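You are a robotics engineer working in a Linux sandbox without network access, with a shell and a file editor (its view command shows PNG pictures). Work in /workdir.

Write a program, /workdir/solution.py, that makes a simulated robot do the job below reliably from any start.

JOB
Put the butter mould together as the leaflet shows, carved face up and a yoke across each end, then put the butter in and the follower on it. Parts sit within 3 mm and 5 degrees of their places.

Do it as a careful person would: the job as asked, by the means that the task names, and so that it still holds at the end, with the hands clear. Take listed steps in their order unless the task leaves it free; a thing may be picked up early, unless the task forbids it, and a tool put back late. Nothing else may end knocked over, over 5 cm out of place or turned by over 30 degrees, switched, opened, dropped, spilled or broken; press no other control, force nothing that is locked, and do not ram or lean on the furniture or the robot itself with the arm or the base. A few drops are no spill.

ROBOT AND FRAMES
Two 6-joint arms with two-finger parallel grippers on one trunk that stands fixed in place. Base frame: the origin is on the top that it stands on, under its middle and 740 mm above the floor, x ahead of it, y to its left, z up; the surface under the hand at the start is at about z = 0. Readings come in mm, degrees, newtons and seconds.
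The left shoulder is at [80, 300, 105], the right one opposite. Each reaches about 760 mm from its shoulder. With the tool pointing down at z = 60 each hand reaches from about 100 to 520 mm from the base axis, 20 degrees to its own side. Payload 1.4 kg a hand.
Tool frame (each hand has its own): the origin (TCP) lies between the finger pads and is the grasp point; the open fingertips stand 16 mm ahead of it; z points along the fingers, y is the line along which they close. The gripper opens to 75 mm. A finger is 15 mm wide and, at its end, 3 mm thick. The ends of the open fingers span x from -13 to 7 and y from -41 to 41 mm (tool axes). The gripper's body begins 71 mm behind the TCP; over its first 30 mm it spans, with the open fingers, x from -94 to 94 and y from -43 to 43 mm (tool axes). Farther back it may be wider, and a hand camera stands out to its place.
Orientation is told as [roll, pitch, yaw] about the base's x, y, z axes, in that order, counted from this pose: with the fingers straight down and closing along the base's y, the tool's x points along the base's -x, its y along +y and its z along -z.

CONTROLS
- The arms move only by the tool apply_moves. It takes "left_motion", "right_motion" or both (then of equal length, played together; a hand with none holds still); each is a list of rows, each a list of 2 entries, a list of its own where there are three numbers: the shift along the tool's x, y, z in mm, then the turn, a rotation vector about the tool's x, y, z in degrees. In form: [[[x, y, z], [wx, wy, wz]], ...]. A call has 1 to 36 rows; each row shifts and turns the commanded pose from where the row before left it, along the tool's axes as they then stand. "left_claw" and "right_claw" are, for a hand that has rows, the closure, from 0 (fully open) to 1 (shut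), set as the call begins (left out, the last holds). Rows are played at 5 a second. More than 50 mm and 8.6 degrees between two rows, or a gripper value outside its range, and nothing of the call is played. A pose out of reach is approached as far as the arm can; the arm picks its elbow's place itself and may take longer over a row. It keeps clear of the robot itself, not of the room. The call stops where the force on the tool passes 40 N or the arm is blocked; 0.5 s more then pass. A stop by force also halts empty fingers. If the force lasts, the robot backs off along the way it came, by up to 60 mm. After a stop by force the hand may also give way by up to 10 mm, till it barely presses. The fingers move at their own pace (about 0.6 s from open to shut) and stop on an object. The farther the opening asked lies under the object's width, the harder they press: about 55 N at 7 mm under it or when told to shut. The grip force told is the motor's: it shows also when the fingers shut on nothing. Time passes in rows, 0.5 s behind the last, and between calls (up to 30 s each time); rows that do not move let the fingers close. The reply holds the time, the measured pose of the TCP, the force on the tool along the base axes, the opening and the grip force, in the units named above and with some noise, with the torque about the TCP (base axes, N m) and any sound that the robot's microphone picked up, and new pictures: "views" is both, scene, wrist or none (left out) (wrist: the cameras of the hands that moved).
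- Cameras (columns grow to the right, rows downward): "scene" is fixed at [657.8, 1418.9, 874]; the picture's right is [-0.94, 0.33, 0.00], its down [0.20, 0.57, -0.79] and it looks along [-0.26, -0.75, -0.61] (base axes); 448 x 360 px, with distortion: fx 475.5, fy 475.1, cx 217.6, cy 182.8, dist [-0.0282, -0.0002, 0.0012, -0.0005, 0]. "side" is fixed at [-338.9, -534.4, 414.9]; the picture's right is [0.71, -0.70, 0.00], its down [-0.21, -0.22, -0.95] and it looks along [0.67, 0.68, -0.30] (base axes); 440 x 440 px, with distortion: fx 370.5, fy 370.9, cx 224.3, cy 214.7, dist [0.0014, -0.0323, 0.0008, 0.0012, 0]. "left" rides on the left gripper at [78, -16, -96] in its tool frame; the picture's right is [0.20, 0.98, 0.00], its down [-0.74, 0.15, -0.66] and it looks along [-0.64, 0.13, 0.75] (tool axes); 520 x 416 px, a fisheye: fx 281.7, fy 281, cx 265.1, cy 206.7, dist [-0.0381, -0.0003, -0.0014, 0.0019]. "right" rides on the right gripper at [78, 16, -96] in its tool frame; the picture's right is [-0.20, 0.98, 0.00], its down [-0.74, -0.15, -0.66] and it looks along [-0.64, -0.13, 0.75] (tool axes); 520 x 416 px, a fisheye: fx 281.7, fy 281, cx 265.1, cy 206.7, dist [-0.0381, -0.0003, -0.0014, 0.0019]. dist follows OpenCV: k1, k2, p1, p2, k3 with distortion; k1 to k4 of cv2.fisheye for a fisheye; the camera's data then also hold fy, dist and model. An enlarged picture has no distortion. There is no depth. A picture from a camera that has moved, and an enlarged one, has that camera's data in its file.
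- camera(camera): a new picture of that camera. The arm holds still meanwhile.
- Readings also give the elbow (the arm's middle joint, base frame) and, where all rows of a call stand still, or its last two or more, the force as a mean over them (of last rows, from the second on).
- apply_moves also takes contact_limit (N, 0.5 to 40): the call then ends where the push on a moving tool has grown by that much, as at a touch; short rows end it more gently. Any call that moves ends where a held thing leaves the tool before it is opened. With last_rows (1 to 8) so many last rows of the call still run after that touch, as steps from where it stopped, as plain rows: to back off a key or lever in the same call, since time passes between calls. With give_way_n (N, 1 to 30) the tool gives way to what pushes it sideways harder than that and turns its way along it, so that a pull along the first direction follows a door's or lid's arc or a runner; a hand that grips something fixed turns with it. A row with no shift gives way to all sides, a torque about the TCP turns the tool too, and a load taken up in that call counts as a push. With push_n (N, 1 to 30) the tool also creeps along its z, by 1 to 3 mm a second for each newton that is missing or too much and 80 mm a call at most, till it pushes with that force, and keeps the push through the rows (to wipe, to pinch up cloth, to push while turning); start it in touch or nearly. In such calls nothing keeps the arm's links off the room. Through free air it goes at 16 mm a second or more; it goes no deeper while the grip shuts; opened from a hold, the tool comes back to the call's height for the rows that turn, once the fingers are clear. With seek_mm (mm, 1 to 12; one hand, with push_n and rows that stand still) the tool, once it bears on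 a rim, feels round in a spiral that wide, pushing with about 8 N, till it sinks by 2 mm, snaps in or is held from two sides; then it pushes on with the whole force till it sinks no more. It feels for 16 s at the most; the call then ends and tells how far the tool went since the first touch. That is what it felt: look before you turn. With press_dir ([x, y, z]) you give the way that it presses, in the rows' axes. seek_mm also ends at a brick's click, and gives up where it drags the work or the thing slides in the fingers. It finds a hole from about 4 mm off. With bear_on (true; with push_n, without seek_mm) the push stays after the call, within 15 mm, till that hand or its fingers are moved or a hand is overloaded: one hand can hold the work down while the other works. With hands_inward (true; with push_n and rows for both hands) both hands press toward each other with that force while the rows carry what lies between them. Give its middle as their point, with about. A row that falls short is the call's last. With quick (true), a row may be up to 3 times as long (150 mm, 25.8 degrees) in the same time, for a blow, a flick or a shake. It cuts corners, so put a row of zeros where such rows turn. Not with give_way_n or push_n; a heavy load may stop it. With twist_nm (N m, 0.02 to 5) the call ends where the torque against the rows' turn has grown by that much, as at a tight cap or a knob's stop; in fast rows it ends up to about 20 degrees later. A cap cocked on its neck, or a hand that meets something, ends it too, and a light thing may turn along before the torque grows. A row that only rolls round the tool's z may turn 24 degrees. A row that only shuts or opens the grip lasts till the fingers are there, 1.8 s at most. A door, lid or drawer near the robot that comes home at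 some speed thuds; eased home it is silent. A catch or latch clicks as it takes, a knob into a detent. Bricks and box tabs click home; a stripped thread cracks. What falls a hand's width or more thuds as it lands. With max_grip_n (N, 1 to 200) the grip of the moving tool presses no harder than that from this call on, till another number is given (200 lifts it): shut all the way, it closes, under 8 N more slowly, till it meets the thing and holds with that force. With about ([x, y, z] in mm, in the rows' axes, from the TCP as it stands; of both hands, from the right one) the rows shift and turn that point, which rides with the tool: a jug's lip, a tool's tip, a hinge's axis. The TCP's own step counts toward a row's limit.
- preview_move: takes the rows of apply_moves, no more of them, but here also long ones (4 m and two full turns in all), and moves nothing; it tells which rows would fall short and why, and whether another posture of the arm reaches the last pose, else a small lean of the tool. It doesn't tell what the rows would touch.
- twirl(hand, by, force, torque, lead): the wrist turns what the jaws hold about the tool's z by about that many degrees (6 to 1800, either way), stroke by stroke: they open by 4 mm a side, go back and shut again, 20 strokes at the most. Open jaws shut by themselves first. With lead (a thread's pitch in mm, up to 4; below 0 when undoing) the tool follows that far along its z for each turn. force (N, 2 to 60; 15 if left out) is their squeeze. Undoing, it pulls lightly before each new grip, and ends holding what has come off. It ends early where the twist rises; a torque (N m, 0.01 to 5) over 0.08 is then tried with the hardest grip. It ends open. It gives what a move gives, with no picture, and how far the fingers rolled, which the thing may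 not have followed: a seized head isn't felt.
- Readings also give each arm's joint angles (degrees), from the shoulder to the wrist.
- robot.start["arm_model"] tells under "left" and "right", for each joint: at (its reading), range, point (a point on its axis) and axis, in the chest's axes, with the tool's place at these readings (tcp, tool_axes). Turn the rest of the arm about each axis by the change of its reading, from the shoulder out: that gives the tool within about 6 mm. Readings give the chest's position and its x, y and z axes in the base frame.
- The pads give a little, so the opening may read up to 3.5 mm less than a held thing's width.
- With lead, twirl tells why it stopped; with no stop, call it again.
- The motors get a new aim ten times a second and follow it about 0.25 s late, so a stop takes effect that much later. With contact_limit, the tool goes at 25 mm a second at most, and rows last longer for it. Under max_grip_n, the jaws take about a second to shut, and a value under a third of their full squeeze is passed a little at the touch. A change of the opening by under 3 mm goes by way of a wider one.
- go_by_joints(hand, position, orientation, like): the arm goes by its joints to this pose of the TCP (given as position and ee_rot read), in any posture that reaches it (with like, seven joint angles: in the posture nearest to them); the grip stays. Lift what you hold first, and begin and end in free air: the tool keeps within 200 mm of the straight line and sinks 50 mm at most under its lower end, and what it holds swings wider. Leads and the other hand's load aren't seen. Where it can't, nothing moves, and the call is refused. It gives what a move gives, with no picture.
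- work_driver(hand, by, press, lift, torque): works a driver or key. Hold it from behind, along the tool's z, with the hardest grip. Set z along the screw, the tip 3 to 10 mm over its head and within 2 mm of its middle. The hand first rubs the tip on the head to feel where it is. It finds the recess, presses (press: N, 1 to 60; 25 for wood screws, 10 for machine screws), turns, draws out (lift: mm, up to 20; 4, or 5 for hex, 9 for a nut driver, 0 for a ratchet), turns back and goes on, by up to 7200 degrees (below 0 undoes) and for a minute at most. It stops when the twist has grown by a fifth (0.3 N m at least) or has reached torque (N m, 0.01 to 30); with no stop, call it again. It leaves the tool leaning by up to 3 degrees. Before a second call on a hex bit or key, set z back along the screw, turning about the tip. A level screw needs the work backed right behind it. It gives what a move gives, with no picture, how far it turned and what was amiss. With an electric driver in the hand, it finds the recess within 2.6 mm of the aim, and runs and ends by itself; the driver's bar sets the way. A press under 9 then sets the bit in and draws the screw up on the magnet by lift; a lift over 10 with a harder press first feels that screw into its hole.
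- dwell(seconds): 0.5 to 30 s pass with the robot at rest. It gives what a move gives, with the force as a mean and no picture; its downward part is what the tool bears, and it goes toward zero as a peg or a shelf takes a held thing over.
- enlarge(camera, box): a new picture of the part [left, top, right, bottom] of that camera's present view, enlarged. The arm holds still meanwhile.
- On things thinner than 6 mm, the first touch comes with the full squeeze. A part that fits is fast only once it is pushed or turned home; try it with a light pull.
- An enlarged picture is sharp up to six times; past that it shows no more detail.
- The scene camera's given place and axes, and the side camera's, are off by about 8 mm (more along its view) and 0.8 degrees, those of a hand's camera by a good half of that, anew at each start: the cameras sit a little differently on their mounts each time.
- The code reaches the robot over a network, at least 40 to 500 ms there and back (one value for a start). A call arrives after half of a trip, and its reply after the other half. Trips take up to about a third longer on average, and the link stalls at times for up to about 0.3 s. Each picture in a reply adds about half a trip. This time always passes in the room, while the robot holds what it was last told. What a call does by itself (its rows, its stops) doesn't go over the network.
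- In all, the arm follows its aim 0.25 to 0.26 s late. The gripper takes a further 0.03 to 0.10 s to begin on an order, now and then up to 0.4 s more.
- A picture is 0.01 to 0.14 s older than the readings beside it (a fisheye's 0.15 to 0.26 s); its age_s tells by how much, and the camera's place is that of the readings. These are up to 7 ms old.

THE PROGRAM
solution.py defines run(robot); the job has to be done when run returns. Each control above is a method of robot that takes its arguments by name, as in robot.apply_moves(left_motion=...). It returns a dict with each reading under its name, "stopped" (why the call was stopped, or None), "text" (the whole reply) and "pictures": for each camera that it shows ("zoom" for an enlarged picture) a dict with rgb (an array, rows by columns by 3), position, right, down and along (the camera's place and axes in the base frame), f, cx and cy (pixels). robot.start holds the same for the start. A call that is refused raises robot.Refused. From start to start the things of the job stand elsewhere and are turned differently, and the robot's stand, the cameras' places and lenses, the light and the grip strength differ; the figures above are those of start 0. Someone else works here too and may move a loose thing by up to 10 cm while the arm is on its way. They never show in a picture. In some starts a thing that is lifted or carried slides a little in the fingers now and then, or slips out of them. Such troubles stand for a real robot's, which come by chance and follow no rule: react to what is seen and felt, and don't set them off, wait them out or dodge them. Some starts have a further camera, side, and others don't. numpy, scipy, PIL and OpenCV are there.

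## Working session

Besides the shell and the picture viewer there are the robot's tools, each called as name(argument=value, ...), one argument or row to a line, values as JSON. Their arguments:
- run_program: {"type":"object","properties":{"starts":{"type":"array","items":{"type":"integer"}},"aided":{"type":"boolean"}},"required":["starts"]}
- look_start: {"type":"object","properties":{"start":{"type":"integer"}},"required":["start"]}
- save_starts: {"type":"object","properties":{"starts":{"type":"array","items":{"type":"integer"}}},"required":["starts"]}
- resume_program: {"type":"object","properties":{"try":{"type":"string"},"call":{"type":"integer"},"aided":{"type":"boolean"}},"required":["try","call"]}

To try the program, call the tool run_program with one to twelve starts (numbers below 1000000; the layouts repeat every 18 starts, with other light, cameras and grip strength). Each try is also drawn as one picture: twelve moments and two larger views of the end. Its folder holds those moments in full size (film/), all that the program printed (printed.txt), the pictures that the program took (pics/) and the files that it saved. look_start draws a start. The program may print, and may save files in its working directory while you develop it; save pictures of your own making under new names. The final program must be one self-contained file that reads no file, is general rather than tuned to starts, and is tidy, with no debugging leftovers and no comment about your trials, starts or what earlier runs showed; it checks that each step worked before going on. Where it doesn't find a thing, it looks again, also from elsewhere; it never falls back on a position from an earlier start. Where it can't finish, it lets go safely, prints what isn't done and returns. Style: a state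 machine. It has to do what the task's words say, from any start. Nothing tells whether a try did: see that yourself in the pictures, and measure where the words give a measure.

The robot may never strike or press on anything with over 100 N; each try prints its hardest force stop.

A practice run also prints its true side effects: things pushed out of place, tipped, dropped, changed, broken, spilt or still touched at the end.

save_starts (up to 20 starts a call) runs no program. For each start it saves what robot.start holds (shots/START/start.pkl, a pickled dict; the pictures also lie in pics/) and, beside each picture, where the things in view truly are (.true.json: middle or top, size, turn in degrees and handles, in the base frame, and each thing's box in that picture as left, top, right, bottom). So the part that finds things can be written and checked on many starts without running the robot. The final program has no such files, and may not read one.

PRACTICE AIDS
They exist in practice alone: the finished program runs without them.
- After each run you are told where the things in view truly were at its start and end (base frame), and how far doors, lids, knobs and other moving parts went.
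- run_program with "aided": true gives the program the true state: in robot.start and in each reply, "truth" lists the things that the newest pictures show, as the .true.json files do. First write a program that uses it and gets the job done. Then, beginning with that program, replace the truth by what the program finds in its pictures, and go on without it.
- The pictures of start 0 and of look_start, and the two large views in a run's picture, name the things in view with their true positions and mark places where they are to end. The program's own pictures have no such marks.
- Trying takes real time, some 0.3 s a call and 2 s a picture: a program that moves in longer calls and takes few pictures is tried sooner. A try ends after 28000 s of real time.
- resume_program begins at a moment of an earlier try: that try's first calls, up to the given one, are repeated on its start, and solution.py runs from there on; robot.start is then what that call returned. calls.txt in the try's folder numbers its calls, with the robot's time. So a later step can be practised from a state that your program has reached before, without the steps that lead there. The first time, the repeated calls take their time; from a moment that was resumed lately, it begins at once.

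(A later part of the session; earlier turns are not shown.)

```bash
cd /workdir; ls; ls dev src runs; wc -l src/*.py; cat src/a_geometry.py src/b_things.py
```

```text
dev
pics
runs
shots
solution.py
src
start0
dev:
_all.py
anch.py
anch2.py
anch3.py
anch4.py
armfit.py
build.py
c_kin.py
cams.py
det.py
exp1.py
exp2.py
exp3.py
exp4.py
feas.py
feas2.py
fing.py
fing2.py
fit1.pkl
fit1.py
fit2.py
kin0.py
lag.py
layouts.py
lib.py
m1.png
m2.png
mkposes.py
mock0.py
mock1.py
mock2.py
mont.py
poses.py
scenes0.png
scenes1.png
survey1.py
t1.py
t2.py
t3.py
topview.py
trace.py
v0.py
watch.py

runs:
002_start2
003_start12
004_start2
005_start2
005_start20
006_start10
006_start2
006_start6
006_start8
007_start0
007_start1
007_start11
007_start13
007_start14
007_start16
007_start3
007_start4
007_start5
007_start7
007_start8
007_start9
008_start0
008_start3
009_start0
010_start100
010_start101
010_start102
010_start103
010_start104
010_start105

src:
a_geometry.py
b_things.py
c_kinematics.py
d_vision.py
e_belief.py
f_arm.py
g_scene.py
h_plan.py
i_search.py
j_job.py
  176 src/a_geometry.py
   98 src/b_things.py
   73 src/c_kinematics.py
  232 src/d_vision.py
   87 src/e_belief.py
  179 src/f_arm.py
  112 src/g_scene.py
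  183 src/h_plan.py
   56 src/i_search.py
  274 src/j_job.py
 1470 total
import itertools
import re
from dataclasses import dataclass
from enum import Enum

import cv2
import numpy as np
from scipy.ndimage import maximum_filter1d
from scipy.spatial import ConvexHull
from scipy.spatial.transform import Rotation

X, Y, Z = np.eye(3)
DEG = np.pi / 180
HANDS = ("left", "right")


# ---------------------------------------------------------------- rigid motions
# A pose is a 4 x 4 matrix in mm; a twist is (shift, rotation vector) in the pose's own axes.

def unit(vectors):
    return vectors / (np.linalg.norm(vectors, axis=-1, keepdims=True) + 1e-12)


def rot(vector):
    return Rotation.from_rotvec(vector).as_matrix()


def pose(position=(0, 0, 0), rotation=None):
    out = np.eye(4)
    out[:3, 3] = position
    if rotation is not None:
        out[:3, :3] = rotation
    return out


def turn(axis, degrees):
    return pose(rotation=rot(axis * degrees * DEG))


def flat(x, y, z, yaw):
    return pose((x, y, z), rot(Z * yaw * DEG))


def inverse(T):
    return pose(-T[:3, :3].T @ T[:3, 3], T[:3, :3].T)


def apply(T, points):
    return np.asarray(points, float) @ T[:3, :3].T + T[:3, 3]


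def from_twist(twist):
    return pose(twist[:3], rot(twist[3:]))


def to_twist(T):
    return np.r_[T[:3, 3], Rotation.from_matrix(T[:3, :3]).as_rotvec()]


def adjoint(T):
    """Carries a twist from the axes of T into the axes in which T is given."""
    R = T[:3, :3]
    return np.block([[R, np.cross(T[:3, 3], R.T).T], [np.zeros((3, 3)), R]])


def raised(T, height):
    return pose((0, 0, height)) @ T


def yaw_of(T):
    return np.arctan2(T[1, 0], T[0, 0]) / DEG


def tilt_of(T):
    return np.arccos(np.clip(T[2, 2], -1, 1)) / DEG


def spread(shift, angle):
    """Covariance of a twist from its deviations in mm and degrees (one or three of each)."""
    return np.diag(np.r_[np.ones(3) * shift, np.ones(3) * angle * DEG] ** 2)


# ---------------------------------------------------------------- solid models

def box(xs, ys, zs):
    return np.array(list(itertools.product(xs, ys, zs)), float)


def drum(*rings):
    """A turned piece from (radius, z) pairs."""
    angles = np.arange(12) * np.pi / 6
    return np.array([(radius * np.cos(a), radius * np.sin(a), z) for a in angles for radius, z in rings])


def mirrored(piece, axis):
    return [piece, piece * (1 - 2 * axis)]


class Shape:
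    """A union of convex pieces, given by their planes, with points along its creases."""

    def __init__(self, planes, corners, creases):
        most = max(map(len, planes))
        self.planes = np.array([np.vstack([p, np.tile(p[0], (most - len(p), 1))]) for p in planes])
        self.corners, self.creases = corners, creases
        self.points, self.tangents, self.normals = creases[:, 0], creases[:, 1], creases[:, 2]
        self.low, self.high = corners.min(0), corners.max(0)
        self.middle = (self.low + self.high) / 2
        self.radius = np.linalg.norm(corners, axis=1).max()

    @classmethod
    def of(cls, *pieces, rounded=()):
        """From the corners of each piece. Rounded pieces show no creases."""
        everything = [*pieces, *rounded]
        planes = [np.unique(ConvexHull(piece).equations.round(5) + 0.0, axis=0) for piece in everything]
        solid = cls(planes, np.vstack(everything), np.zeros((0, 3, 3)))
        creases = {tuple(np.floor(crease[0] / 1.2)): crease
                   for piece, faces in zip(pieces, planes) for crease in solid._creases_of(piece, faces)}
        return cls(planes, solid.corners, np.array(list(creases.values())).reshape(-1, 3, 3))

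    @classmethod
    def joined(cls, solids):
        """From (shape, pose) pairs."""
        planes = [faces @ inverse(T) for shape, T in solids for faces in shape.planes]
        creases = [shape.creases @ T[:3, :3].T + np.outer(X, T[:3, 3]) for shape, T in solids]
        return cls(planes, np.vstack([apply(T, shape.corners) for shape, T in solids]), np.vstack(creases))

    def _creases_of(self, piece, planes):
        """Point, tangent and outward direction along those edges of a piece that show on the union."""
        around = (np.arange(24) + 0.5) * np.pi / 12
        on_face = np.abs(piece @ planes[:, :3].T + planes[:, 3]) < 0.01
        for i, j in itertools.combinations(range(len(piece)), 2):
            faces = planes[on_face[i] & on_face[j], :3]
            length = np.linalg.norm(piece[j] - piece[i])
            if len(faces) != 2 or length < 2:
                continue
            along = (piece[j] - piece[i]) / length
            count = int(length / 1.5)
            points = piece[i] + np.outer((np.arange(count) + 0.5) / count * length, along)
            ring = np.outer(np.cos(around), faces[0]) + np.outer(np.sin(around), np.cross(along, faces[0]))
            inside = (self.distance((points[:, None] + 0.2 * ring).reshape(-1, 3)) < 0).reshape(count, -1)
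            for point, filled in zip(points, inside):
                if abs(filled.mean() - 0.5) > 0.07 and 0 < filled.mean() < 0.9:
                    yield np.array([point, along, unit(ring[~filled].mean(0))])

    def distance(self, points):
        """How far the points lie outside (at least); negative inside."""
        pieces, faces, _ = self.planes.shape
        planes = self.planes.reshape(-1, 4)
        return (points @ planes[:, :3].T + planes[:, 3]).reshape(-1, pieces, faces).max(2).min(1)

    def hit(self, origin, rays):
        """The distance along each ray to the shape; inf where it misses."""
        pieces, faces, _ = self.planes.shape
        normals = self.planes[:, :, :3].reshape(-1, 3)
        gap = -(normals @ origin + self.planes[:, :, 3].ravel())
        slope = rays @ normals.T + 1e-12
        reach = (gap / slope).reshape(-1, pieces, faces)
        entering = (slope < 0).reshape(reach.shape)
        near = np.where(entering, reach, 0).max(2)
        far = np.where(entering, np.inf, reach).min(2)
        return np.where(near < far, near, np.inf).min(1)


def first_hits(solids, rays):
    """For unit rays from the origin: the distance to the nearest of the (shape, pose) solids, and its index."""
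    depth, index = np.full(len(rays), np.inf), np.full(len(rays), -1)
    for i, (shape, T) in enumerate(solids):
        centre = T[:3, 3]
        ahead = np.maximum(rays @ centre, 0)
        close = np.flatnonzero(centre @ centre - ahead ** 2 < shape.radius ** 2)
        if len(close):
            found = shape.hit(-T[:3, :3].T @ centre, rays[close] @ T[:3, :3])
            nearer = found < depth[close]
            depth[close[nearer]], index[close[nearer]] = found[nearer], i
    return depth, index


# ---------------------------------------------------------------- the things of the job
# A thing's origin lies under its middle, with x along its length and z up as it sits in the mould.

def base_shape():
    top = (10, 22)
    return Shape.of(box((-115, 115), (-65, 65), (0, 10)), box((-30.7, 30.7), (-12.8, 12.8), (10, 15)),
                    *mirrored(box((-115, 115), (37.8, 65), top), Y), *mirrored(box((90.7, 115), (-37.8, 37.8), top), X),
                    *mirrored(box((-90.7, 90.7), (12.8, 24.5), top), Y), *mirrored(box((30.7, 90.7), (-12.8, 12.8), top), X))


def side_board_shape():
    """Its dados are on the -y face, its notches in the top edge."""
    spans = [(49.6, 60.8, -1, 67), (60.8, 66.5, -6, 67), (66.5, 81.9, -6, 60), (81.9, 90, -6, 67)]
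    ends = [piece for near, far, face, top in spans for piece in mirrored(box((near, far), (face, 6), (0, top)), X)]
    return Shape.of(box((-49.6, 49.6), (-6, 6), (0, 67)), *ends)


def end_board_shape():
    outline = [(20, 56)] + [(10 + 10 * np.cos(a * DEG), 62 + 10 * np.sin(a * DEG)) for a in (0, 30, 60, 90)]
    tab = np.array([(side * x, y, z) for x, z in outline for side in (1, -1) for y in (-5, 5)])
    return Shape.of(box((-29.5, 29.5), (-5, 5), (0, 56)), tab)


def holder_shape(length, width, slot, slot_width):
    xs = (-length / 2, length / 2)
    inner, outer = slot - slot_width / 2, slot + slot_width / 2
    return Shape.of(box(xs, (-width / 2, width / 2), (0, 8)), box(xs, (-inner, inner), (8, 22)),
                    *mirrored(box(xs, (outer, width / 2), (8, 22)), Y))


@dataclass
class Entry:
    """How a part goes into its seat: one end, the toe, first, and then the heel."""

    sink: float             # from where it can first touch the mould down to its seat
    toe: float              # how far the toe lies from the middle
    tilt: float
    back: float             # how far the toe keeps back from its wall on the way in
    drop: float = 0         # how far above its seat it has to be let go


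@dataclass(eq=False)
class Kind:
    name: str
    shape: Shape
    hues: tuple             # the range of its colour, from yellow to red, against the table's
    rack: tuple = ()        # for a holder: the kind it holds, and where
    seats: tuple = ()       # its places on the base: for each, the poses in which it may sit there
    entry: Entry = None
    holds: tuple = ()       # (x, z) of the places where the pads may take it
    width: float = 0        # between the pads
    headings: tuple = (0, 180)      # of the hand that takes it
    squeeze: float = 200


def both_ways(x, y, z, yaw):
    return flat(x, y, z, yaw), flat(x, y, z, yaw + 180)


YELLOW, WOOD, RED, DARK = (-0.5, -0.11), (-0.13, 0.13), (0.13, 0.5), (0, 0.5)
BASE = Kind("base", base_shape(), WOOD)
PRINT = Kind("print block", Shape.of(box((-49, 49), (-24.5, 24.5), (5, 19)), box((-30, 30), (-12.2, 12.2), (0, 5))), RED,
             seats=(both_ways(0, 0, 17, 0),), entry=Entry(5, 30, 4, 2.5), holds=((0, 15), (20, 15), (-20, 15)), width=49)
SIDE = Kind("side board", side_board_shape(), WOOD, seats=((flat(0, 31.1, 10, 0),), (flat(0, -31.1, 10, 180),)),
            entry=Entry(12, 90, 2.5, 3), holds=tuple((x, 52) for x in (0, 20, -20, 36, -36)), width=12)
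END = Kind("end board", end_board_shape(), WOOD, seats=(both_ways(55.2, 0, 22, 90), both_ways(-55.2, 0, 22, 90)),
           entry=Entry(55, 29.5, 6, 2), holds=((0, 54), (0, 60), (0, 65)), width=10)
YOKE = Kind("yoke", Shape.of(box((-51, 51), (-7, 7), (15, 32)), *mirrored(box((38.5, 51), (-7, 7), (0, 15)), X)), DARK,
            seats=(both_ways(74.2, 0, 55, 90), both_ways(-74.2, 0, 55, 90)), entry=Entry(22, 38.5, 4, -2.5),
            holds=((0, 29), (24, 31), (-24, 31), (44, 31), (-44, 31)), width=14)
BUTTER = Kind("butter", Shape.of(box((-48, 48), (-23.5, 23.5), (0, 36))), YELLOW, seats=(both_ways(0, 0, 36, 0),),
              entry=Entry(58, 48, 2, 1, drop=20.5), holds=((0, 32),), width=47, squeeze=14)
FOLLOWER = Kind("follower", Shape.of(box((-49, 49), (-24.5, 24.5), (0, 12)),
                                     rounded=[drum((12, 12), (9, 26)), drum((13, 26), (14, 30), (14, 39), (10, 42))]),
                WOOD, seats=(both_ways(0, 0, 72, 0),), entry=Entry(22, 49, 3, 2), holds=((0, 32),), width=28,
                headings=tuple(range(0, 360, 15)))
SIDE_HOLDER = Kind("side board holder", holder_shape(140, 104, 32, 13.4), WOOD,
                   rack=(SIDE, (flat(0, 32, 8, 0), flat(0, -32, 8, 180))))
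END_HOLDER = Kind("end board holder", holder_shape(50, 100, 30, 11.4), WOOD,
                  rack=(END, (flat(0, 30, 8, 0), flat(0, -30, 8, 180))))
LEAFLET_ORDER = [PRINT, SIDE, SIDE, END, END, YOKE, YOKE, BUTTER, FOLLOWER]


# ---------------------------------------------------------------- the hand, in the tool's axes

TIP, PAD = 16, 9        # how far the fingertips and the middle of the pads stand ahead of the TCP
FINGER_SECTIONS = [(16, -6, 0, 2.65), (-10.7, -29.3, 1.3, 7.45), (-48, -62, 3.2, 22.9), (-71, -84, 4, 24)]  # z, back, inner, outer
FINGER_PIECES = [np.vstack([box((back, 7), (inner, outer), (z,)) for z, back, inner, outer in pair])
                 for pair in zip(FINGER_SECTIONS, FINGER_SECTIONS[1:])]
FINGERS = {side: Shape.of(*[piece * (1, side, 1) for piece in FINGER_PIECES]) for side in (1, -1)}
PALM = Shape.of(box((-94, 9), (-62, 62), (-101, -68)), box((-80, -8), (-40, 40), (-240, -101)))
CAMERA_CASE = Shape.of(box((55, 100), (-38, 38), (-128, -82)))


def finger_solids(opening):
    return [(shape, pose((0, side * opening / 2, 0))) for side, shape in FINGERS.items()]
```

```bash
cd /workdir; cat src/j_job.py
```

```text
# ---------------------------------------------------------------- setting a part into its seat

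class Fitting:
    """Brings a held part into its seat: toe first, then to the toe's wall, then heel down and home."""

    def __init__(self, scene, plan):
        self.scene, self.plan, self.arm, self.entry = scene, plan, plan.arm, plan.part.kind.entry
        self.way = 1
        room = self.arm.solve(self.waiting())[1]
        self.way = -1
        self.way = 1 if room > self.arm.solve(self.waiting())[1] else -1

    def seat(self):
        return self.scene.base.pose() @ self.plan.goal

    def aim(self, height, tilt=0, along=0, across=0, yaw=0):
        """The tool's pose with the part's toe so high above its seat."""
        toe = pose((self.way * self.entry.toe, 0, 0))
        part = self.seat() @ flat(self.way * along, across, height, yaw) @ toe @ turn(Y, self.way * tilt) @ inverse(toe)
        return part @ inverse(self.plan.part.local)

    def waiting(self):
        return self.aim(self.entry.sink + HOVER, self.entry.tilt, -self.entry.back)

    def heights(self):
        """Of toe and heel above the seat."""
        ends = np.outer((1, -1), X) * self.way * self.entry.toe
        return apply(inverse(self.seat()) @ self.plan.part.pose(), ends)[:, 2]

    def lower(self, height, tilt, along, slack):
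        """Goes down to this height, feeling its way sideways where the part is held up. Tells whether it got there."""
        heel = height + 2 * self.entry.toe * np.sin(tilt * DEG)
        self.arm.glide([self.aim(height, tilt, along)], 3)
        for sway in (1.3, 2.2, 3):
            if (self.heights() - (height, heel)).max() < slack:
                return True
            self.arm.glide([self.aim(height, tilt, along, side * sway) for side in (1, -1, 0)], 1)
        return (self.heights() - (height, heel)).max() < slack

    def run(self):
        entry = self.entry
        bite = 1.2 * entry.toe * np.sin(entry.tilt * DEG)
        height = entry.sink - bite
        self.lower(height, entry.tilt, -entry.back, 0.5 * bite)
        self.arm.glide([self.aim(height, entry.tilt, entry.back / 2), self.aim(height, 0, entry.back / 2)], 2)
        bottom = entry.drop or -2.5
        for height in np.linspace(height, bottom, 2 + int((height - bottom) / 9))[1:]:
            if not self.lower(height, 0, 0, max(2.5, 1.8 - height)):
                raise Setback(f"the {self.plan.part.kind.name} did not go in")


# ---------------------------------------------------------------- the job

class State(Enum):
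    SEARCH, CHOOSE, APPROACH, GRIP, CARRY, INSERT, SET_DOWN, RELEASE, INSPECT, RECOVER, FINISH, DONE = range(12)


class Job:
    """Each state is a method that does one step, checks it and names the next state."""

    def __init__(self, robot):
        self.robot, self.scene = robot, Scene(robot)
        self.planner = Planner(self.scene)
        self.lookout = Lookout(self.scene, self.planner)
        self.arm, self.plan = self.scene.arms[0], None
        self.looks = self.setbacks = self.attempts = 0
        for arm in self.scene.arms:
            self.scene.study(arm)

    def run(self):
        state = State.SEARCH
        for _ in range(400):
            try:
                state = getattr(self, state.name.lower())()
            except (Setback, self.robot.Refused) as trouble:
                print(f"{state.name.lower()}: {trouble}")
                self.setbacks += 1
                state = State.DONE if state is State.FINISH else State.RECOVER if self.setbacks < 25 else State.FINISH
            if state is State.DONE:
                return

    # ------------------------------------------------------------ helpers

    def go(self, arm, joints, **options):
        way = self.planner.way(arm, joints, arm.load())
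        if way is None:
            raise Setback(f"there is no clear way for the {arm.hand} arm")
        arm.travel(way, **options)

    def park(self, arm):
        rest = hub(np.array([55 * np.sign(arm.kinematics.foot[1]) * arm.kinematics.signs[0], 0, 0, 0, 0, 0]))
        if np.abs(arm.joints - rest).max() > 5:
            self.go(arm, rest)

    def use(self, arm):
        self.arm = arm
        for other in self.scene.arms:
            if other is not arm:
                self.park(other)

    def waiting_parts(self):
        """The parts of the kind that the leaflet has next."""
        for kind in LEAFLET_ORDER:
            parts = [thing for thing in self.scene.things if thing.kind is kind and thing.seat is None]
            if parts:
                return parts
        return []

    def missing(self, thing):
        """Notes that a thing, or what it stands in, is not where it was."""
        gone = next(link for link in thing.lineage() if isinstance(link, Thing))
        gone.lost, self.looks = True, 0
        self.lookout.suspect(gone.pose()[:3, 3])
        return State.SEARCH

    def check_hold(self, picture):
        """Measures anew how the part sits in the hand."""
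        part = self.arm.held
        self.scene.belief.loosen(part, spread([2, 0.2, 2], [0.3, 2, 0.3]))
        if abs(self.arm.opening - part.kind.width + 1.5) > 4 or not self.scene.track(picture, self.arm, part):
            raise Setback(f"the {part.kind.name} is not in the hand as it should be")

    # ------------------------------------------------------------ states

    def search(self):
        if not any(thing.lost for thing in self.scene.things) or self.looks >= 24:
            return State.CHOOSE
        self.looks += 1
        view = self.lookout.next_view(self.arm)
        if view:
            self.use(view[0])
            self.arm.travel(view[1], opening=NARROW, look=True)
            self.scene.study(self.arm)
        return State.SEARCH

    def choose(self):
        parts = [part for part in self.waiting_parts() if self.scene.known(part)]
        self.plan = self.planner.choose(parts) if parts and self.scene.known(self.scene.base) else None
        self.attempts = 0
        return State.APPROACH if self.plan else State.FINISH

    def approach(self):
        arm, part, scene = self.plan.arm, self.plan.part, self.scene
        self.use(arm)
        before = part.pose()
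        above = self.planner.aloft(arm, arm.solve(before @ self.plan.grip)[0], hand_points(WIDEST))
        self.go(arm, above, opening=open_for(part.kind), look=True)
        scene.study(arm)
        if not scene.known(part):
            return self.missing(part)
        if np.linalg.norm(part.pose()[:3, 3] - before[:3, 3]) > 20:
            return State.CHOOSE
        self.plan = self.planner.best(part, part.pose(), [(self.plan.seat, self.plan.goal)], [arm])
        return State.GRIP if self.plan else State.CHOOSE

    def grip(self):
        arm, part, scene, kind = self.arm, self.plan.part, self.scene, self.plan.part.kind
        lift = part.shape.high[2] + 8 - apply(self.plan.grip, finger_points(kind.width))[:, 2].min()
        arm.travel([arm.solve(raised(part.pose() @ self.plan.grip, lift))[0]], 25, look=True)
        picture = arm.picture()
        if part.parent:
            scene.track(picture, arm, part.parent)
            scene.belief.loosen(part, spread([2, 0, 0], [1, 0, 0]))
        if not scene.track(picture, arm, part):
            return self.missing(part)
        taking = part.pose() @ self.plan.grip
        arm.glide([raised(taking, lift - 3), taking], 7)
        arm.grip(0, kind.squeeze)
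        if abs(arm.opening - kind.width + 1.5) > 3.5:
            raise Setback(f"the fingers did not close on the {kind.name}")
        if part.parent:
            scene.belief.loosen(part.parent, NUDGED)
        scene.attach(part, arm.tool, spread(2, 2))
        arm.held, part.seat = part, None
        arm.glide([raised(arm.tool.pose(), 24)], 7)
        return State.CARRY

    def carry(self):
        arm, scene = self.arm, self.scene
        if self.plan.seat is None:
            return State.SET_DOWN
        fitting = Fitting(scene, self.plan)
        self.go(arm, self.planner.aloft(arm, arm.solve(fitting.waiting())[0], arm.load()), look=True)
        picture = arm.picture()
        self.check_hold(picture)
        if not scene.track(picture, arm, scene.base):
            scene.base.lost = True
            scene.study(arm)
            if scene.base.lost:
                return self.missing(scene.base)
            return State.CARRY
        return State.INSERT

    def insert(self):
        arm, scene = self.arm, self.scene
        fitting = Fitting(scene, self.plan)
        arm.travel([arm.solve(fitting.waiting())[0]], 25, look=True)
        picture = arm.picture()
        self.check_hold(picture)
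        if not scene.track(picture, arm, scene.base):
            raise Setback("the base is not where it was")
        arm.settle(fitting.waiting())
        try:
            fitting.run()
        finally:
            scene.belief.loosen(scene.base, NUDGED)
        return State.RELEASE

    def set_down(self):
        arm, part = self.arm, self.plan.part
        self.go(arm, arm.solve(raised(self.plan.goal, 20) @ inverse(part.local))[0], look=True)
        self.check_hold(arm.picture())
        arm.glide([raised(self.plan.goal, -2) @ inverse(part.local)], 4)
        return State.RELEASE

    def release(self):
        arm, part, scene = self.arm, self.plan.part, self.scene
        tips = apply(arm.tool.pose(), finger_points(arm.opening))[:, 2].min()
        top = apply(part.pose(), part.shape.corners)[:, 2].max()
        arm.glide([arm.tool.pose()])
        arm.grip(part.kind.width + (5 if part.kind is YOKE else 14))
        arm.held = None
        if self.plan.seat is None:
            scene.attach(part, None, spread([2, 2, 1], [0.5, 0.5, 2]))
        else:
            scene.belief.place(part, scene.base, self.plan.goal, spread(1.2, 1.5))
        arm.glide([raised(arm.tool.pose(), top - tips + 8)], 7)
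        return State.CHOOSE if self.plan.seat is None else State.INSPECT

    def inspect(self):
        arm, part, scene = self.arm, self.plan.part, self.scene
        arm.travel([self.planner.aloft(arm, arm.solve(raised(arm.tool.pose(), 15))[0], arm.load())], opening=WIDEST, look=True)
        picture = arm.picture()
        scene.track(picture, arm, scene.base)
        seen = scene.track(picture, arm, part)
        error = to_twist(inverse(self.plan.goal) @ part.local)
        if not seen or np.linalg.norm(error[:3]) > 3 or np.linalg.norm(error[3:]) > 5 * DEG:
            print(f"the {part.kind.name} does not sit in its place")
        part.seat = self.plan.seat
        return State.CHOOSE

    def recover(self):
        arm = self.arm
        self.attempts += 1
        if arm.held and arm.opening > arm.held.kind.width - 6:
            if self.attempts > 3:
                return State.FINISH
            if self.plan.seat is not None:
                fitting = Fitting(self.scene, self.plan)
                if np.linalg.norm((fitting.seat() - arm.held.pose())[:2, 3]) < 15:
                    arm.glide([raised(arm.tool.pose(), max(fitting.entry.sink + HOVER - fitting.heights().min(), 0))], 7)
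            return State.CARRY
        if arm.held:
            part, arm.held = arm.held, None
            self.scene.attach(part, None, ASTRAY)
            return self.missing(part)
        if self.plan:
            self.planner.failures.append(self.plan)
        arm.grip(min(arm.opening + 20, WIDEST))
        arm.travel([self.planner.aloft(arm, arm.joints, arm.load())], 15)
        return State.SEARCH

    def finish(self):
        left = [thing.kind.name for thing in self.scene.things if thing.kind.seats and thing.seat is None]
        print("Not in place: " + ", ".join(left) if left else "The mould is together, with the butter and the follower in it.")
        for arm in self.scene.arms:
            self.park(arm)
        return State.DONE


def run(robot):
    Job(robot).run()
```

```bash
cd /workdir; cat src/f_arm.py src/g_scene.py
```

```text
# ---------------------------------------------------------------- an arm

JOINT_DOUBT = np.array([0.5, 0.6, 0.9, 2.3, 2.3, 2.5])     # degrees between a joint and its reading
WOBBLE = spread(1.0, 0.22)      # what steady offsets leave unexplained of the tool's pose
FRICTION = np.array([0.17, 0.28, 0.3, 0.45, 0.5, 0.55])    # degrees by which a moving joint trails its command
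WIDEST = 75


class Setback(Exception):
    """A step did not go as planned."""


def surface_points(shape, spacing):
    """Points over a shape's surface, about so far apart."""
    lattice = box(*(np.linspace(a, b, int((b - a) / spacing) + 2) for a, b in zip(shape.low, shape.high)))
    depth = shape.distance(lattice)
    return np.vstack([lattice[(depth > -spacing / 2) & (depth < 0.01)], shape.points[::int(spacing / 3)], shape.corners])


FINGER_POINTS = surface_points(FINGERS[1], 7)
BODY_POINTS = np.vstack([surface_points(PALM, 18), surface_points(CAMERA_CASE, 18)])


def finger_points(opening):
    finger = FINGER_POINTS + (0, opening / 2, 0)
    return np.vstack([finger, finger * (1, -1, 1)])


def hand_points(opening):
    return np.vstack([finger_points(opening), BODY_POINTS])


def hub(joints):
    """The posture with the same swivel and roll in which the hand is high up and drawn in."""
    return joints * (1, 0, 0, 0, 0, 1) + (0, -8, 78, 72, 90, 0)


class Arm:
    """Moves one arm through joint readings, and keeps its frames in the belief up to date."""

    def __init__(self, robot, belief, hand):
        self.robot, self.belief, self.hand = robot, belief, hand
        self.kinematics = Kinematics(robot.start, hand)
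        self.foot, self.linkage, self.tool, self.camera = Frame(), Linkage(self.kinematics), Frame(), Frame()
        self.command = self.reading = tool_reading(robot.start, hand)
        self.held, self.calibrated = None, False
        self.shot = robot.start["pictures"][hand]
        self.lens = Lens(self.shot)
        axes = Rotation.from_matrix(np.column_stack([self.shot[way] for way in ("right", "down", "along")]))
        belief.place(self.foot, None, np.eye(4), spread(20, 0.5))
        belief.place(self.linkage, self.foot, self.reading, np.diag(JOINT_DOUBT ** 2))
        belief.place(self.tool, self.linkage, np.eye(4), WOBBLE)
        belief.place(self.camera, self.tool, inverse(self.reading) @ pose(self.shot["position"], axes.as_matrix()), spread(5, 0.45))
        self.note(robot.start)
        belief.fuse(self.linkage, belief.ground, Fit(self.reading, spread(1, 0), np.zeros(6), 1), spread([2, 2, 3], 0))

    @property
    def joints(self):
        return self.linkage.readings

    def note(self, reply):
        reading = tool_reading(reply, self.hand)
        moved = to_twist(inverse(self.reading) @ reading)
        keep = np.exp(-np.linalg.norm(moved * (1, 1, 1, 200, 200, 200)) / 250)
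        self.belief.loosen(self.tool, (1 - keep ** 2) * WOBBLE, keep)
        self.tool.local = from_twist(keep * to_twist(self.tool.local))
        self.reading, self.opening = reading, reply[self.hand + "_grip_width"]
        self.linkage.readings = self.kinematics.solve(reading)[0]
        self.linkage.nudge(0)
        self.shot = (reply.get("pictures") or {}).get(self.hand)

    def solve(self, T):
        """The joint readings at which the tool truly stands at T, and the room left to the limits."""
        return self.kinematics.solve(inverse(self.foot.local) @ T @ inverse(self.tool.local), self.linkage.offsets)

    def tool_at(self, joints):
        return self.foot.local @ self.kinematics.tool(joints + self.linkage.offsets) @ self.tool.local

    def steps(self, waypoints, pace):
        """Poses to command along straight lines between the joint waypoints, at most pace mm apart."""
        poses = []
        for a, b in zip(waypoints, waypoints[1:]):
            probes = [self.kinematics.tool(q) for q in np.linspace(a, b, 7)]
            moves = np.array([to_twist(inverse(A) @ B) for A, B in zip(probes, probes[1:])]) * 6
            shift, swing = np.linalg.norm(moves[:, :3], axis=1).max(), np.linalg.norm(moves[:, 3:], axis=1).max()
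            count = int(np.ceil(max(shift / pace, swing / DEG / min(pace / 4, 7.5), 1e-9)))
            poses += [self.kinematics.tool(q) for q in np.linspace(a, b, count + 1)[1:]]
        return poses

    @staticmethod
    def rows(poses):
        twists = [to_twist(inverse(A) @ B) for A, B in zip(poses, poses[1:])]
        return [[twist[:3].tolist(), (twist[3:] / DEG).tolist()] for twist in twists]

    def may_stand_at(self, T):
        """Asks the robot whether the hand would keep clear of its body all round this pose."""
        now, goal = self.kinematics.solve(self.command)[0], self.solve(T)[0]
        path = np.vstack([np.linspace(a, b, 7)[1:] for a, b in ((now, hub(now)), (hub(now), hub(goal)), (hub(goal), goal))])
        poses = [self.command, *map(self.kinematics.tool, path)]
        poses += [pose(3 * way) @ poses[-1] for way in (X, Y, -X, -Y)]
        reply = self.robot.preview_move(**{self.hand + "_motion": self.rows(poses)})
        return not re.search(rf"\b(?:{'|'.join(map(str, range(len(path), len(poses))))})\b", reply["text"].split("(")[0])

    def play(self, poses, opening=None, look=False, **options):
        """Commands the poses, one a row. Raises a Setback where the arm is stopped or falls short."""
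        if opening is not None:
            options[self.hand + "_claw"] = float(np.clip(1 - opening / WIDEST, 0, 1))
        poses = list(poses) or [self.command]
        poses += poses[-1:] * (2 if look else 0)
        for first in range(0, len(poses), 36):
            part = poses[first:first + 36]
            options[self.hand + "_motion"] = self.rows([self.command] + part)
            reply = self.robot.apply_moves(views="wrist" if look and first + 36 >= len(poses) else "none", **options)
            self.command = part[-1]
            self.note(reply)
            trouble = reply["stopped"] or next((key for key in reply if "out of reach" in key), None)
            if trouble:
                self.command = self.reading
                raise Setback(f"the {self.hand} arm was stopped: {trouble}")

    def travel(self, waypoints, pace=40, **options):
        """Goes through free air. A command that has come to lie far from the reading is set back onto it."""
        self.play(self.steps([self.kinematics.solve(self.command)[0], *waypoints], pace), **options)
        lead = to_twist(inverse(self.reading) @ self.command)
        if np.linalg.norm(lead[:3]) > 7 or np.linalg.norm(lead[3:]) > 3 * DEG:
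            self.command = self.reading

    def glide(self, targets, pace=8, **options):
        """Leads the tool along straight lines through the poses, each joint commanded ahead by its friction."""
        joints, here, poses = self.joints, self.tool.pose(), []
        lead = np.clip(self.kinematics.solve(self.command)[0] - joints, -FRICTION, FRICTION)
        for target in targets:
            twist = to_twist(inverse(here) @ target)
            count = 1 + int(max(np.linalg.norm(twist[:3]), 2 * np.linalg.norm(twist[3:]) / DEG) / pace)
            for share in np.linspace(0, 1, count + 1)[1:]:
                following, room = self.solve(here @ from_twist(share * twist))
                if room < -3:
                    raise Setback(f"the {self.hand} arm cannot reach that far")
                lead, joints = np.clip(lead + 3 * (following - joints), -FRICTION, FRICTION), following
                poses.append(self.kinematics.tool(np.clip(joints + lead, *(self.kinematics.limits + (0.3, -0.3)).T)))
            here = target
        self.play(poses, **options)

    def settle(self, T, **options):
        """Comes to rest at the pose by a dying tremor, which leaves no joint stuck short of its command."""
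        patterns = np.array(list(itertools.product((1, -1), repeat=6))) * FRICTION
        calmest = patterns[np.linalg.norm(patterns @ self.kinematics.jacobian(self.joints).T * (1, 1, 2, 90, 90, 90), axis=1).argmin()]
        tremor = np.outer(np.linspace(3.4, 0.7, 12) * (-1) ** np.arange(12), calmest)
        joints = np.clip(self.solve(T)[0] + np.pad(tremor, ((0, 2), (0, 0))), *(self.kinematics.limits + (0.3, -0.3)).T)
        self.play([*self.steps([self.kinematics.solve(self.command)[0], joints[0]], 15), *map(self.kinematics.tool, joints[1:])], **options)
        self.command = self.command @ from_twist(0.7 * to_twist(inverse(self.command) @ self.reading))

    def grip(self, opening, squeeze=200):
        self.play([self.command] * 3, opening, max_grip_n=squeeze)

    def load(self):
        """Points on the hand and on what it holds, in the tool's axes."""
        held = [apply(self.held.local, np.vstack([self.held.shape.corners, self.held.shape.points[::12]]))] if self.held else []
        return np.vstack([hand_points(self.opening), *held])

    def picture(self):
        """The picture from where the arm stands. The fingers in it tell where the camera sits."""
        if self.shot is None:
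            self.note(self.robot.camera(camera=self.hand))
        if not self.calibrated and self.opening > 60:
            expected, covariance = self.belief.expect(self.tool, self.camera)
            roots = Shape.of(box((-94, 9), (-70, 70), (-101, -42)))
            picture = Picture(self.shot["rgb"], self.lens, self.lens.clear_view([(roots, expected)]))
            fit = picture.fit(Shape.joined(finger_solids(self.opening)), expected, covariance, dark=True)
            if fit and fit.quality > 0.6:
                self.belief.fuse(self.tool, self.camera, fit, spread(0.4, 0.5))
                self.calibrated = True
        return Picture(self.shot["rgb"], self.lens, self.clear_view(self.opening))

    def clear_view(self, opening):
        tool = inverse(self.camera.local)
        return self.lens.clear_view([(shape, tool @ T) for shape, T in [*finger_solids(opening), (PALM, np.eye(4))]])


# ---------------------------------------------------------------- the scene

FIT_NOISE = spread(0.25, 0.12)
FLAT_ON_TOP = spread([0.6, 0.6, 0.3], [0.3, 0.3, 0.5])      # a part in its holder or on its seat
NUDGED = spread([1.5, 1.5, 0], [0, 0, 0.8])                 # a thing on the table after it was touched
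SHIFTED = spread([9, 9, 0], [0, 0, 6])                      # one that has been pushed
ASTRAY = spread(4, 5)                                       # a part that has slid in the hand or missed its seat


class Thing(Frame):
    def __init__(self, kind):
        self.kind, self.shape = kind, kind.shape
        self.lost = True        # its place is not known, or it is no longer there
        self.seat = None        # the number of the seat that it has been put on


class Scene:
    """Finds the things in the hands' pictures and keeps track of them."""

    def __init__(self, robot):
        self.belief, self.table = Belief(), Tabletop()
        self.arms = [Arm(robot, self.belief, hand) for hand in HANDS]
        self.base = Thing(BASE)
        self.things = [self.base]
        for kind in (SIDE_HOLDER, END_HOLDER):
            holder = Thing(kind)
            self.things.append(holder)
            for place in kind.rack[1]:
                self.things.append(Thing(kind.rack[0]))
                self.things[-1].lost = False
                self.belief.place(self.things[-1], holder, place, FLAT_ON_TOP)
        self.things += [Thing(kind) for kind in (PRINT, FOLLOWER, BUTTER, YOKE, YOKE)]

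    def known(self, thing):
        return not any(getattr(link, "lost", False) for link in thing.lineage())

    def riders(self, thing):
        return [other for other in self.things if other.parent is thing and not other.lost]

    def bulk(self, thing):
        """Its shape with all that stands in it."""
        return Shape.joined([(thing.shape, np.eye(4))] + [(rider.shape, rider.local) for rider in self.riders(thing)])

    def solids(self, viewer=np.eye(4), without=()):
        return [(thing.shape, inverse(viewer) @ thing.pose()) for thing in self.things if self.known(thing) and thing not in without]

    def track(self, picture, arm, thing, alone=False):
        """Refines a thing's pose, by default with its riders. False if it is not there; None if it is out of view."""
        shape, group = (thing.shape, [thing]) if alone else (self.bulk(thing), [thing, *self.riders(thing)])
        others = self.solids(arm.camera.pose(), group)
        expected, covariance = self.belief.expect(thing, arm.camera)
        points = apply(expected, shape.points[::5])
        hidden = first_hits(others, unit(points))[0] < np.linalg.norm(points, axis=1) - 15
        in_view = np.mean(picture.shows(points) & ~hidden)
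        doubt = np.sqrt(np.trace(covariance[:3, :3]))
        if in_view < np.interp(doubt, (4, 12), (0.2, 0.6)) or np.linalg.norm(expected[:3, 3]) > 600:
            return None
        covariance = 1.5 * covariance + spread(0.7, 0.3)
        fit = picture.fit(shape, expected, covariance, others)
        if fit is None:
            return None
        if fit.quality < 0.8:
            leeway = ASTRAY if thing.parent else SHIFTED
            second = picture.fit(shape, expected, covariance + leeway, others)
            if second and second.quality > max(fit.quality + 0.08, 0.55):
                fit = second
                self.belief.loosen(thing, leeway)
        if fit.quality < 0.5 or not picture.looks_like(thing.kind, shape, fit.pose, others):
            return False if in_view > 0.5 else None
        self.belief.fuse(thing, arm.camera, fit, FIT_NOISE * (3 if len(group) > 1 else 1))
        return True

    def detect(self, picture, arm, thing, overhead):
        """Looks for a lost thing anywhere on the table in this picture."""
        shape, camera = self.bulk(thing), arm.camera.pose()
        lying = spread([8, 8, 5], [7, 7, 6]) if thing.kind is BUTTER else spread([8, 8, 0.3], [0.2, 0.2, 6])
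        viewing = self.belief.expect(self.belief.ground, arm.camera)[1]
        others, fits = self.solids(camera), []
        for T in overhead.spot(shape)[:3]:
            if picture.looks_like(thing.kind, shape, inverse(camera) @ T, others):
                carry = adjoint(inverse(T))
                fit = picture.fit(shape, inverse(camera) @ T, lying + carry @ viewing @ carry.T, others)
                if fit and fit.quality > 0.62:
                    fits.append((fit, T))
        if fits:
            fit, T = max(fits, key=lambda entry: entry[0].quality)
            seen = camera @ fit.pose
            self.belief.place(thing, None, flat(*seen[:2, 3], 0, yaw_of(seen)), lying + spread([40, 40, 0], [0, 0, 10]))
            self.belief.fuse(thing, arm.camera, fit, 3 * FIT_NOISE)
            thing.lost = False
        return bool(fits)

    def attach(self, thing, parent, doubt):
        """From now on the thing moves with this parent."""
        self.belief.place(thing, parent, inverse(parent.pose()) @ thing.pose() if parent else thing.pose(), doubt)

    def study(self, arm):
        """Tracks all that stands on the table in the arm's picture, and looks for what is lost."""
        picture = arm.picture()
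        for thing in self.things:
            if thing.parent is None and not thing.lost and self.track(picture, arm, thing) is False:
                thing.lost = True
        overhead = None
        for thing in self.things:
            if thing.lost:
                overhead = overhead or Overhead(picture, arm.camera.pose(), self.solids(arm.camera.pose()))
                if self.detect(picture, arm, thing, overhead):
                    overhead = None
        self.table.learn(picture, arm.camera.pose(), self.solids(arm.camera.pose()))
        return picture
```

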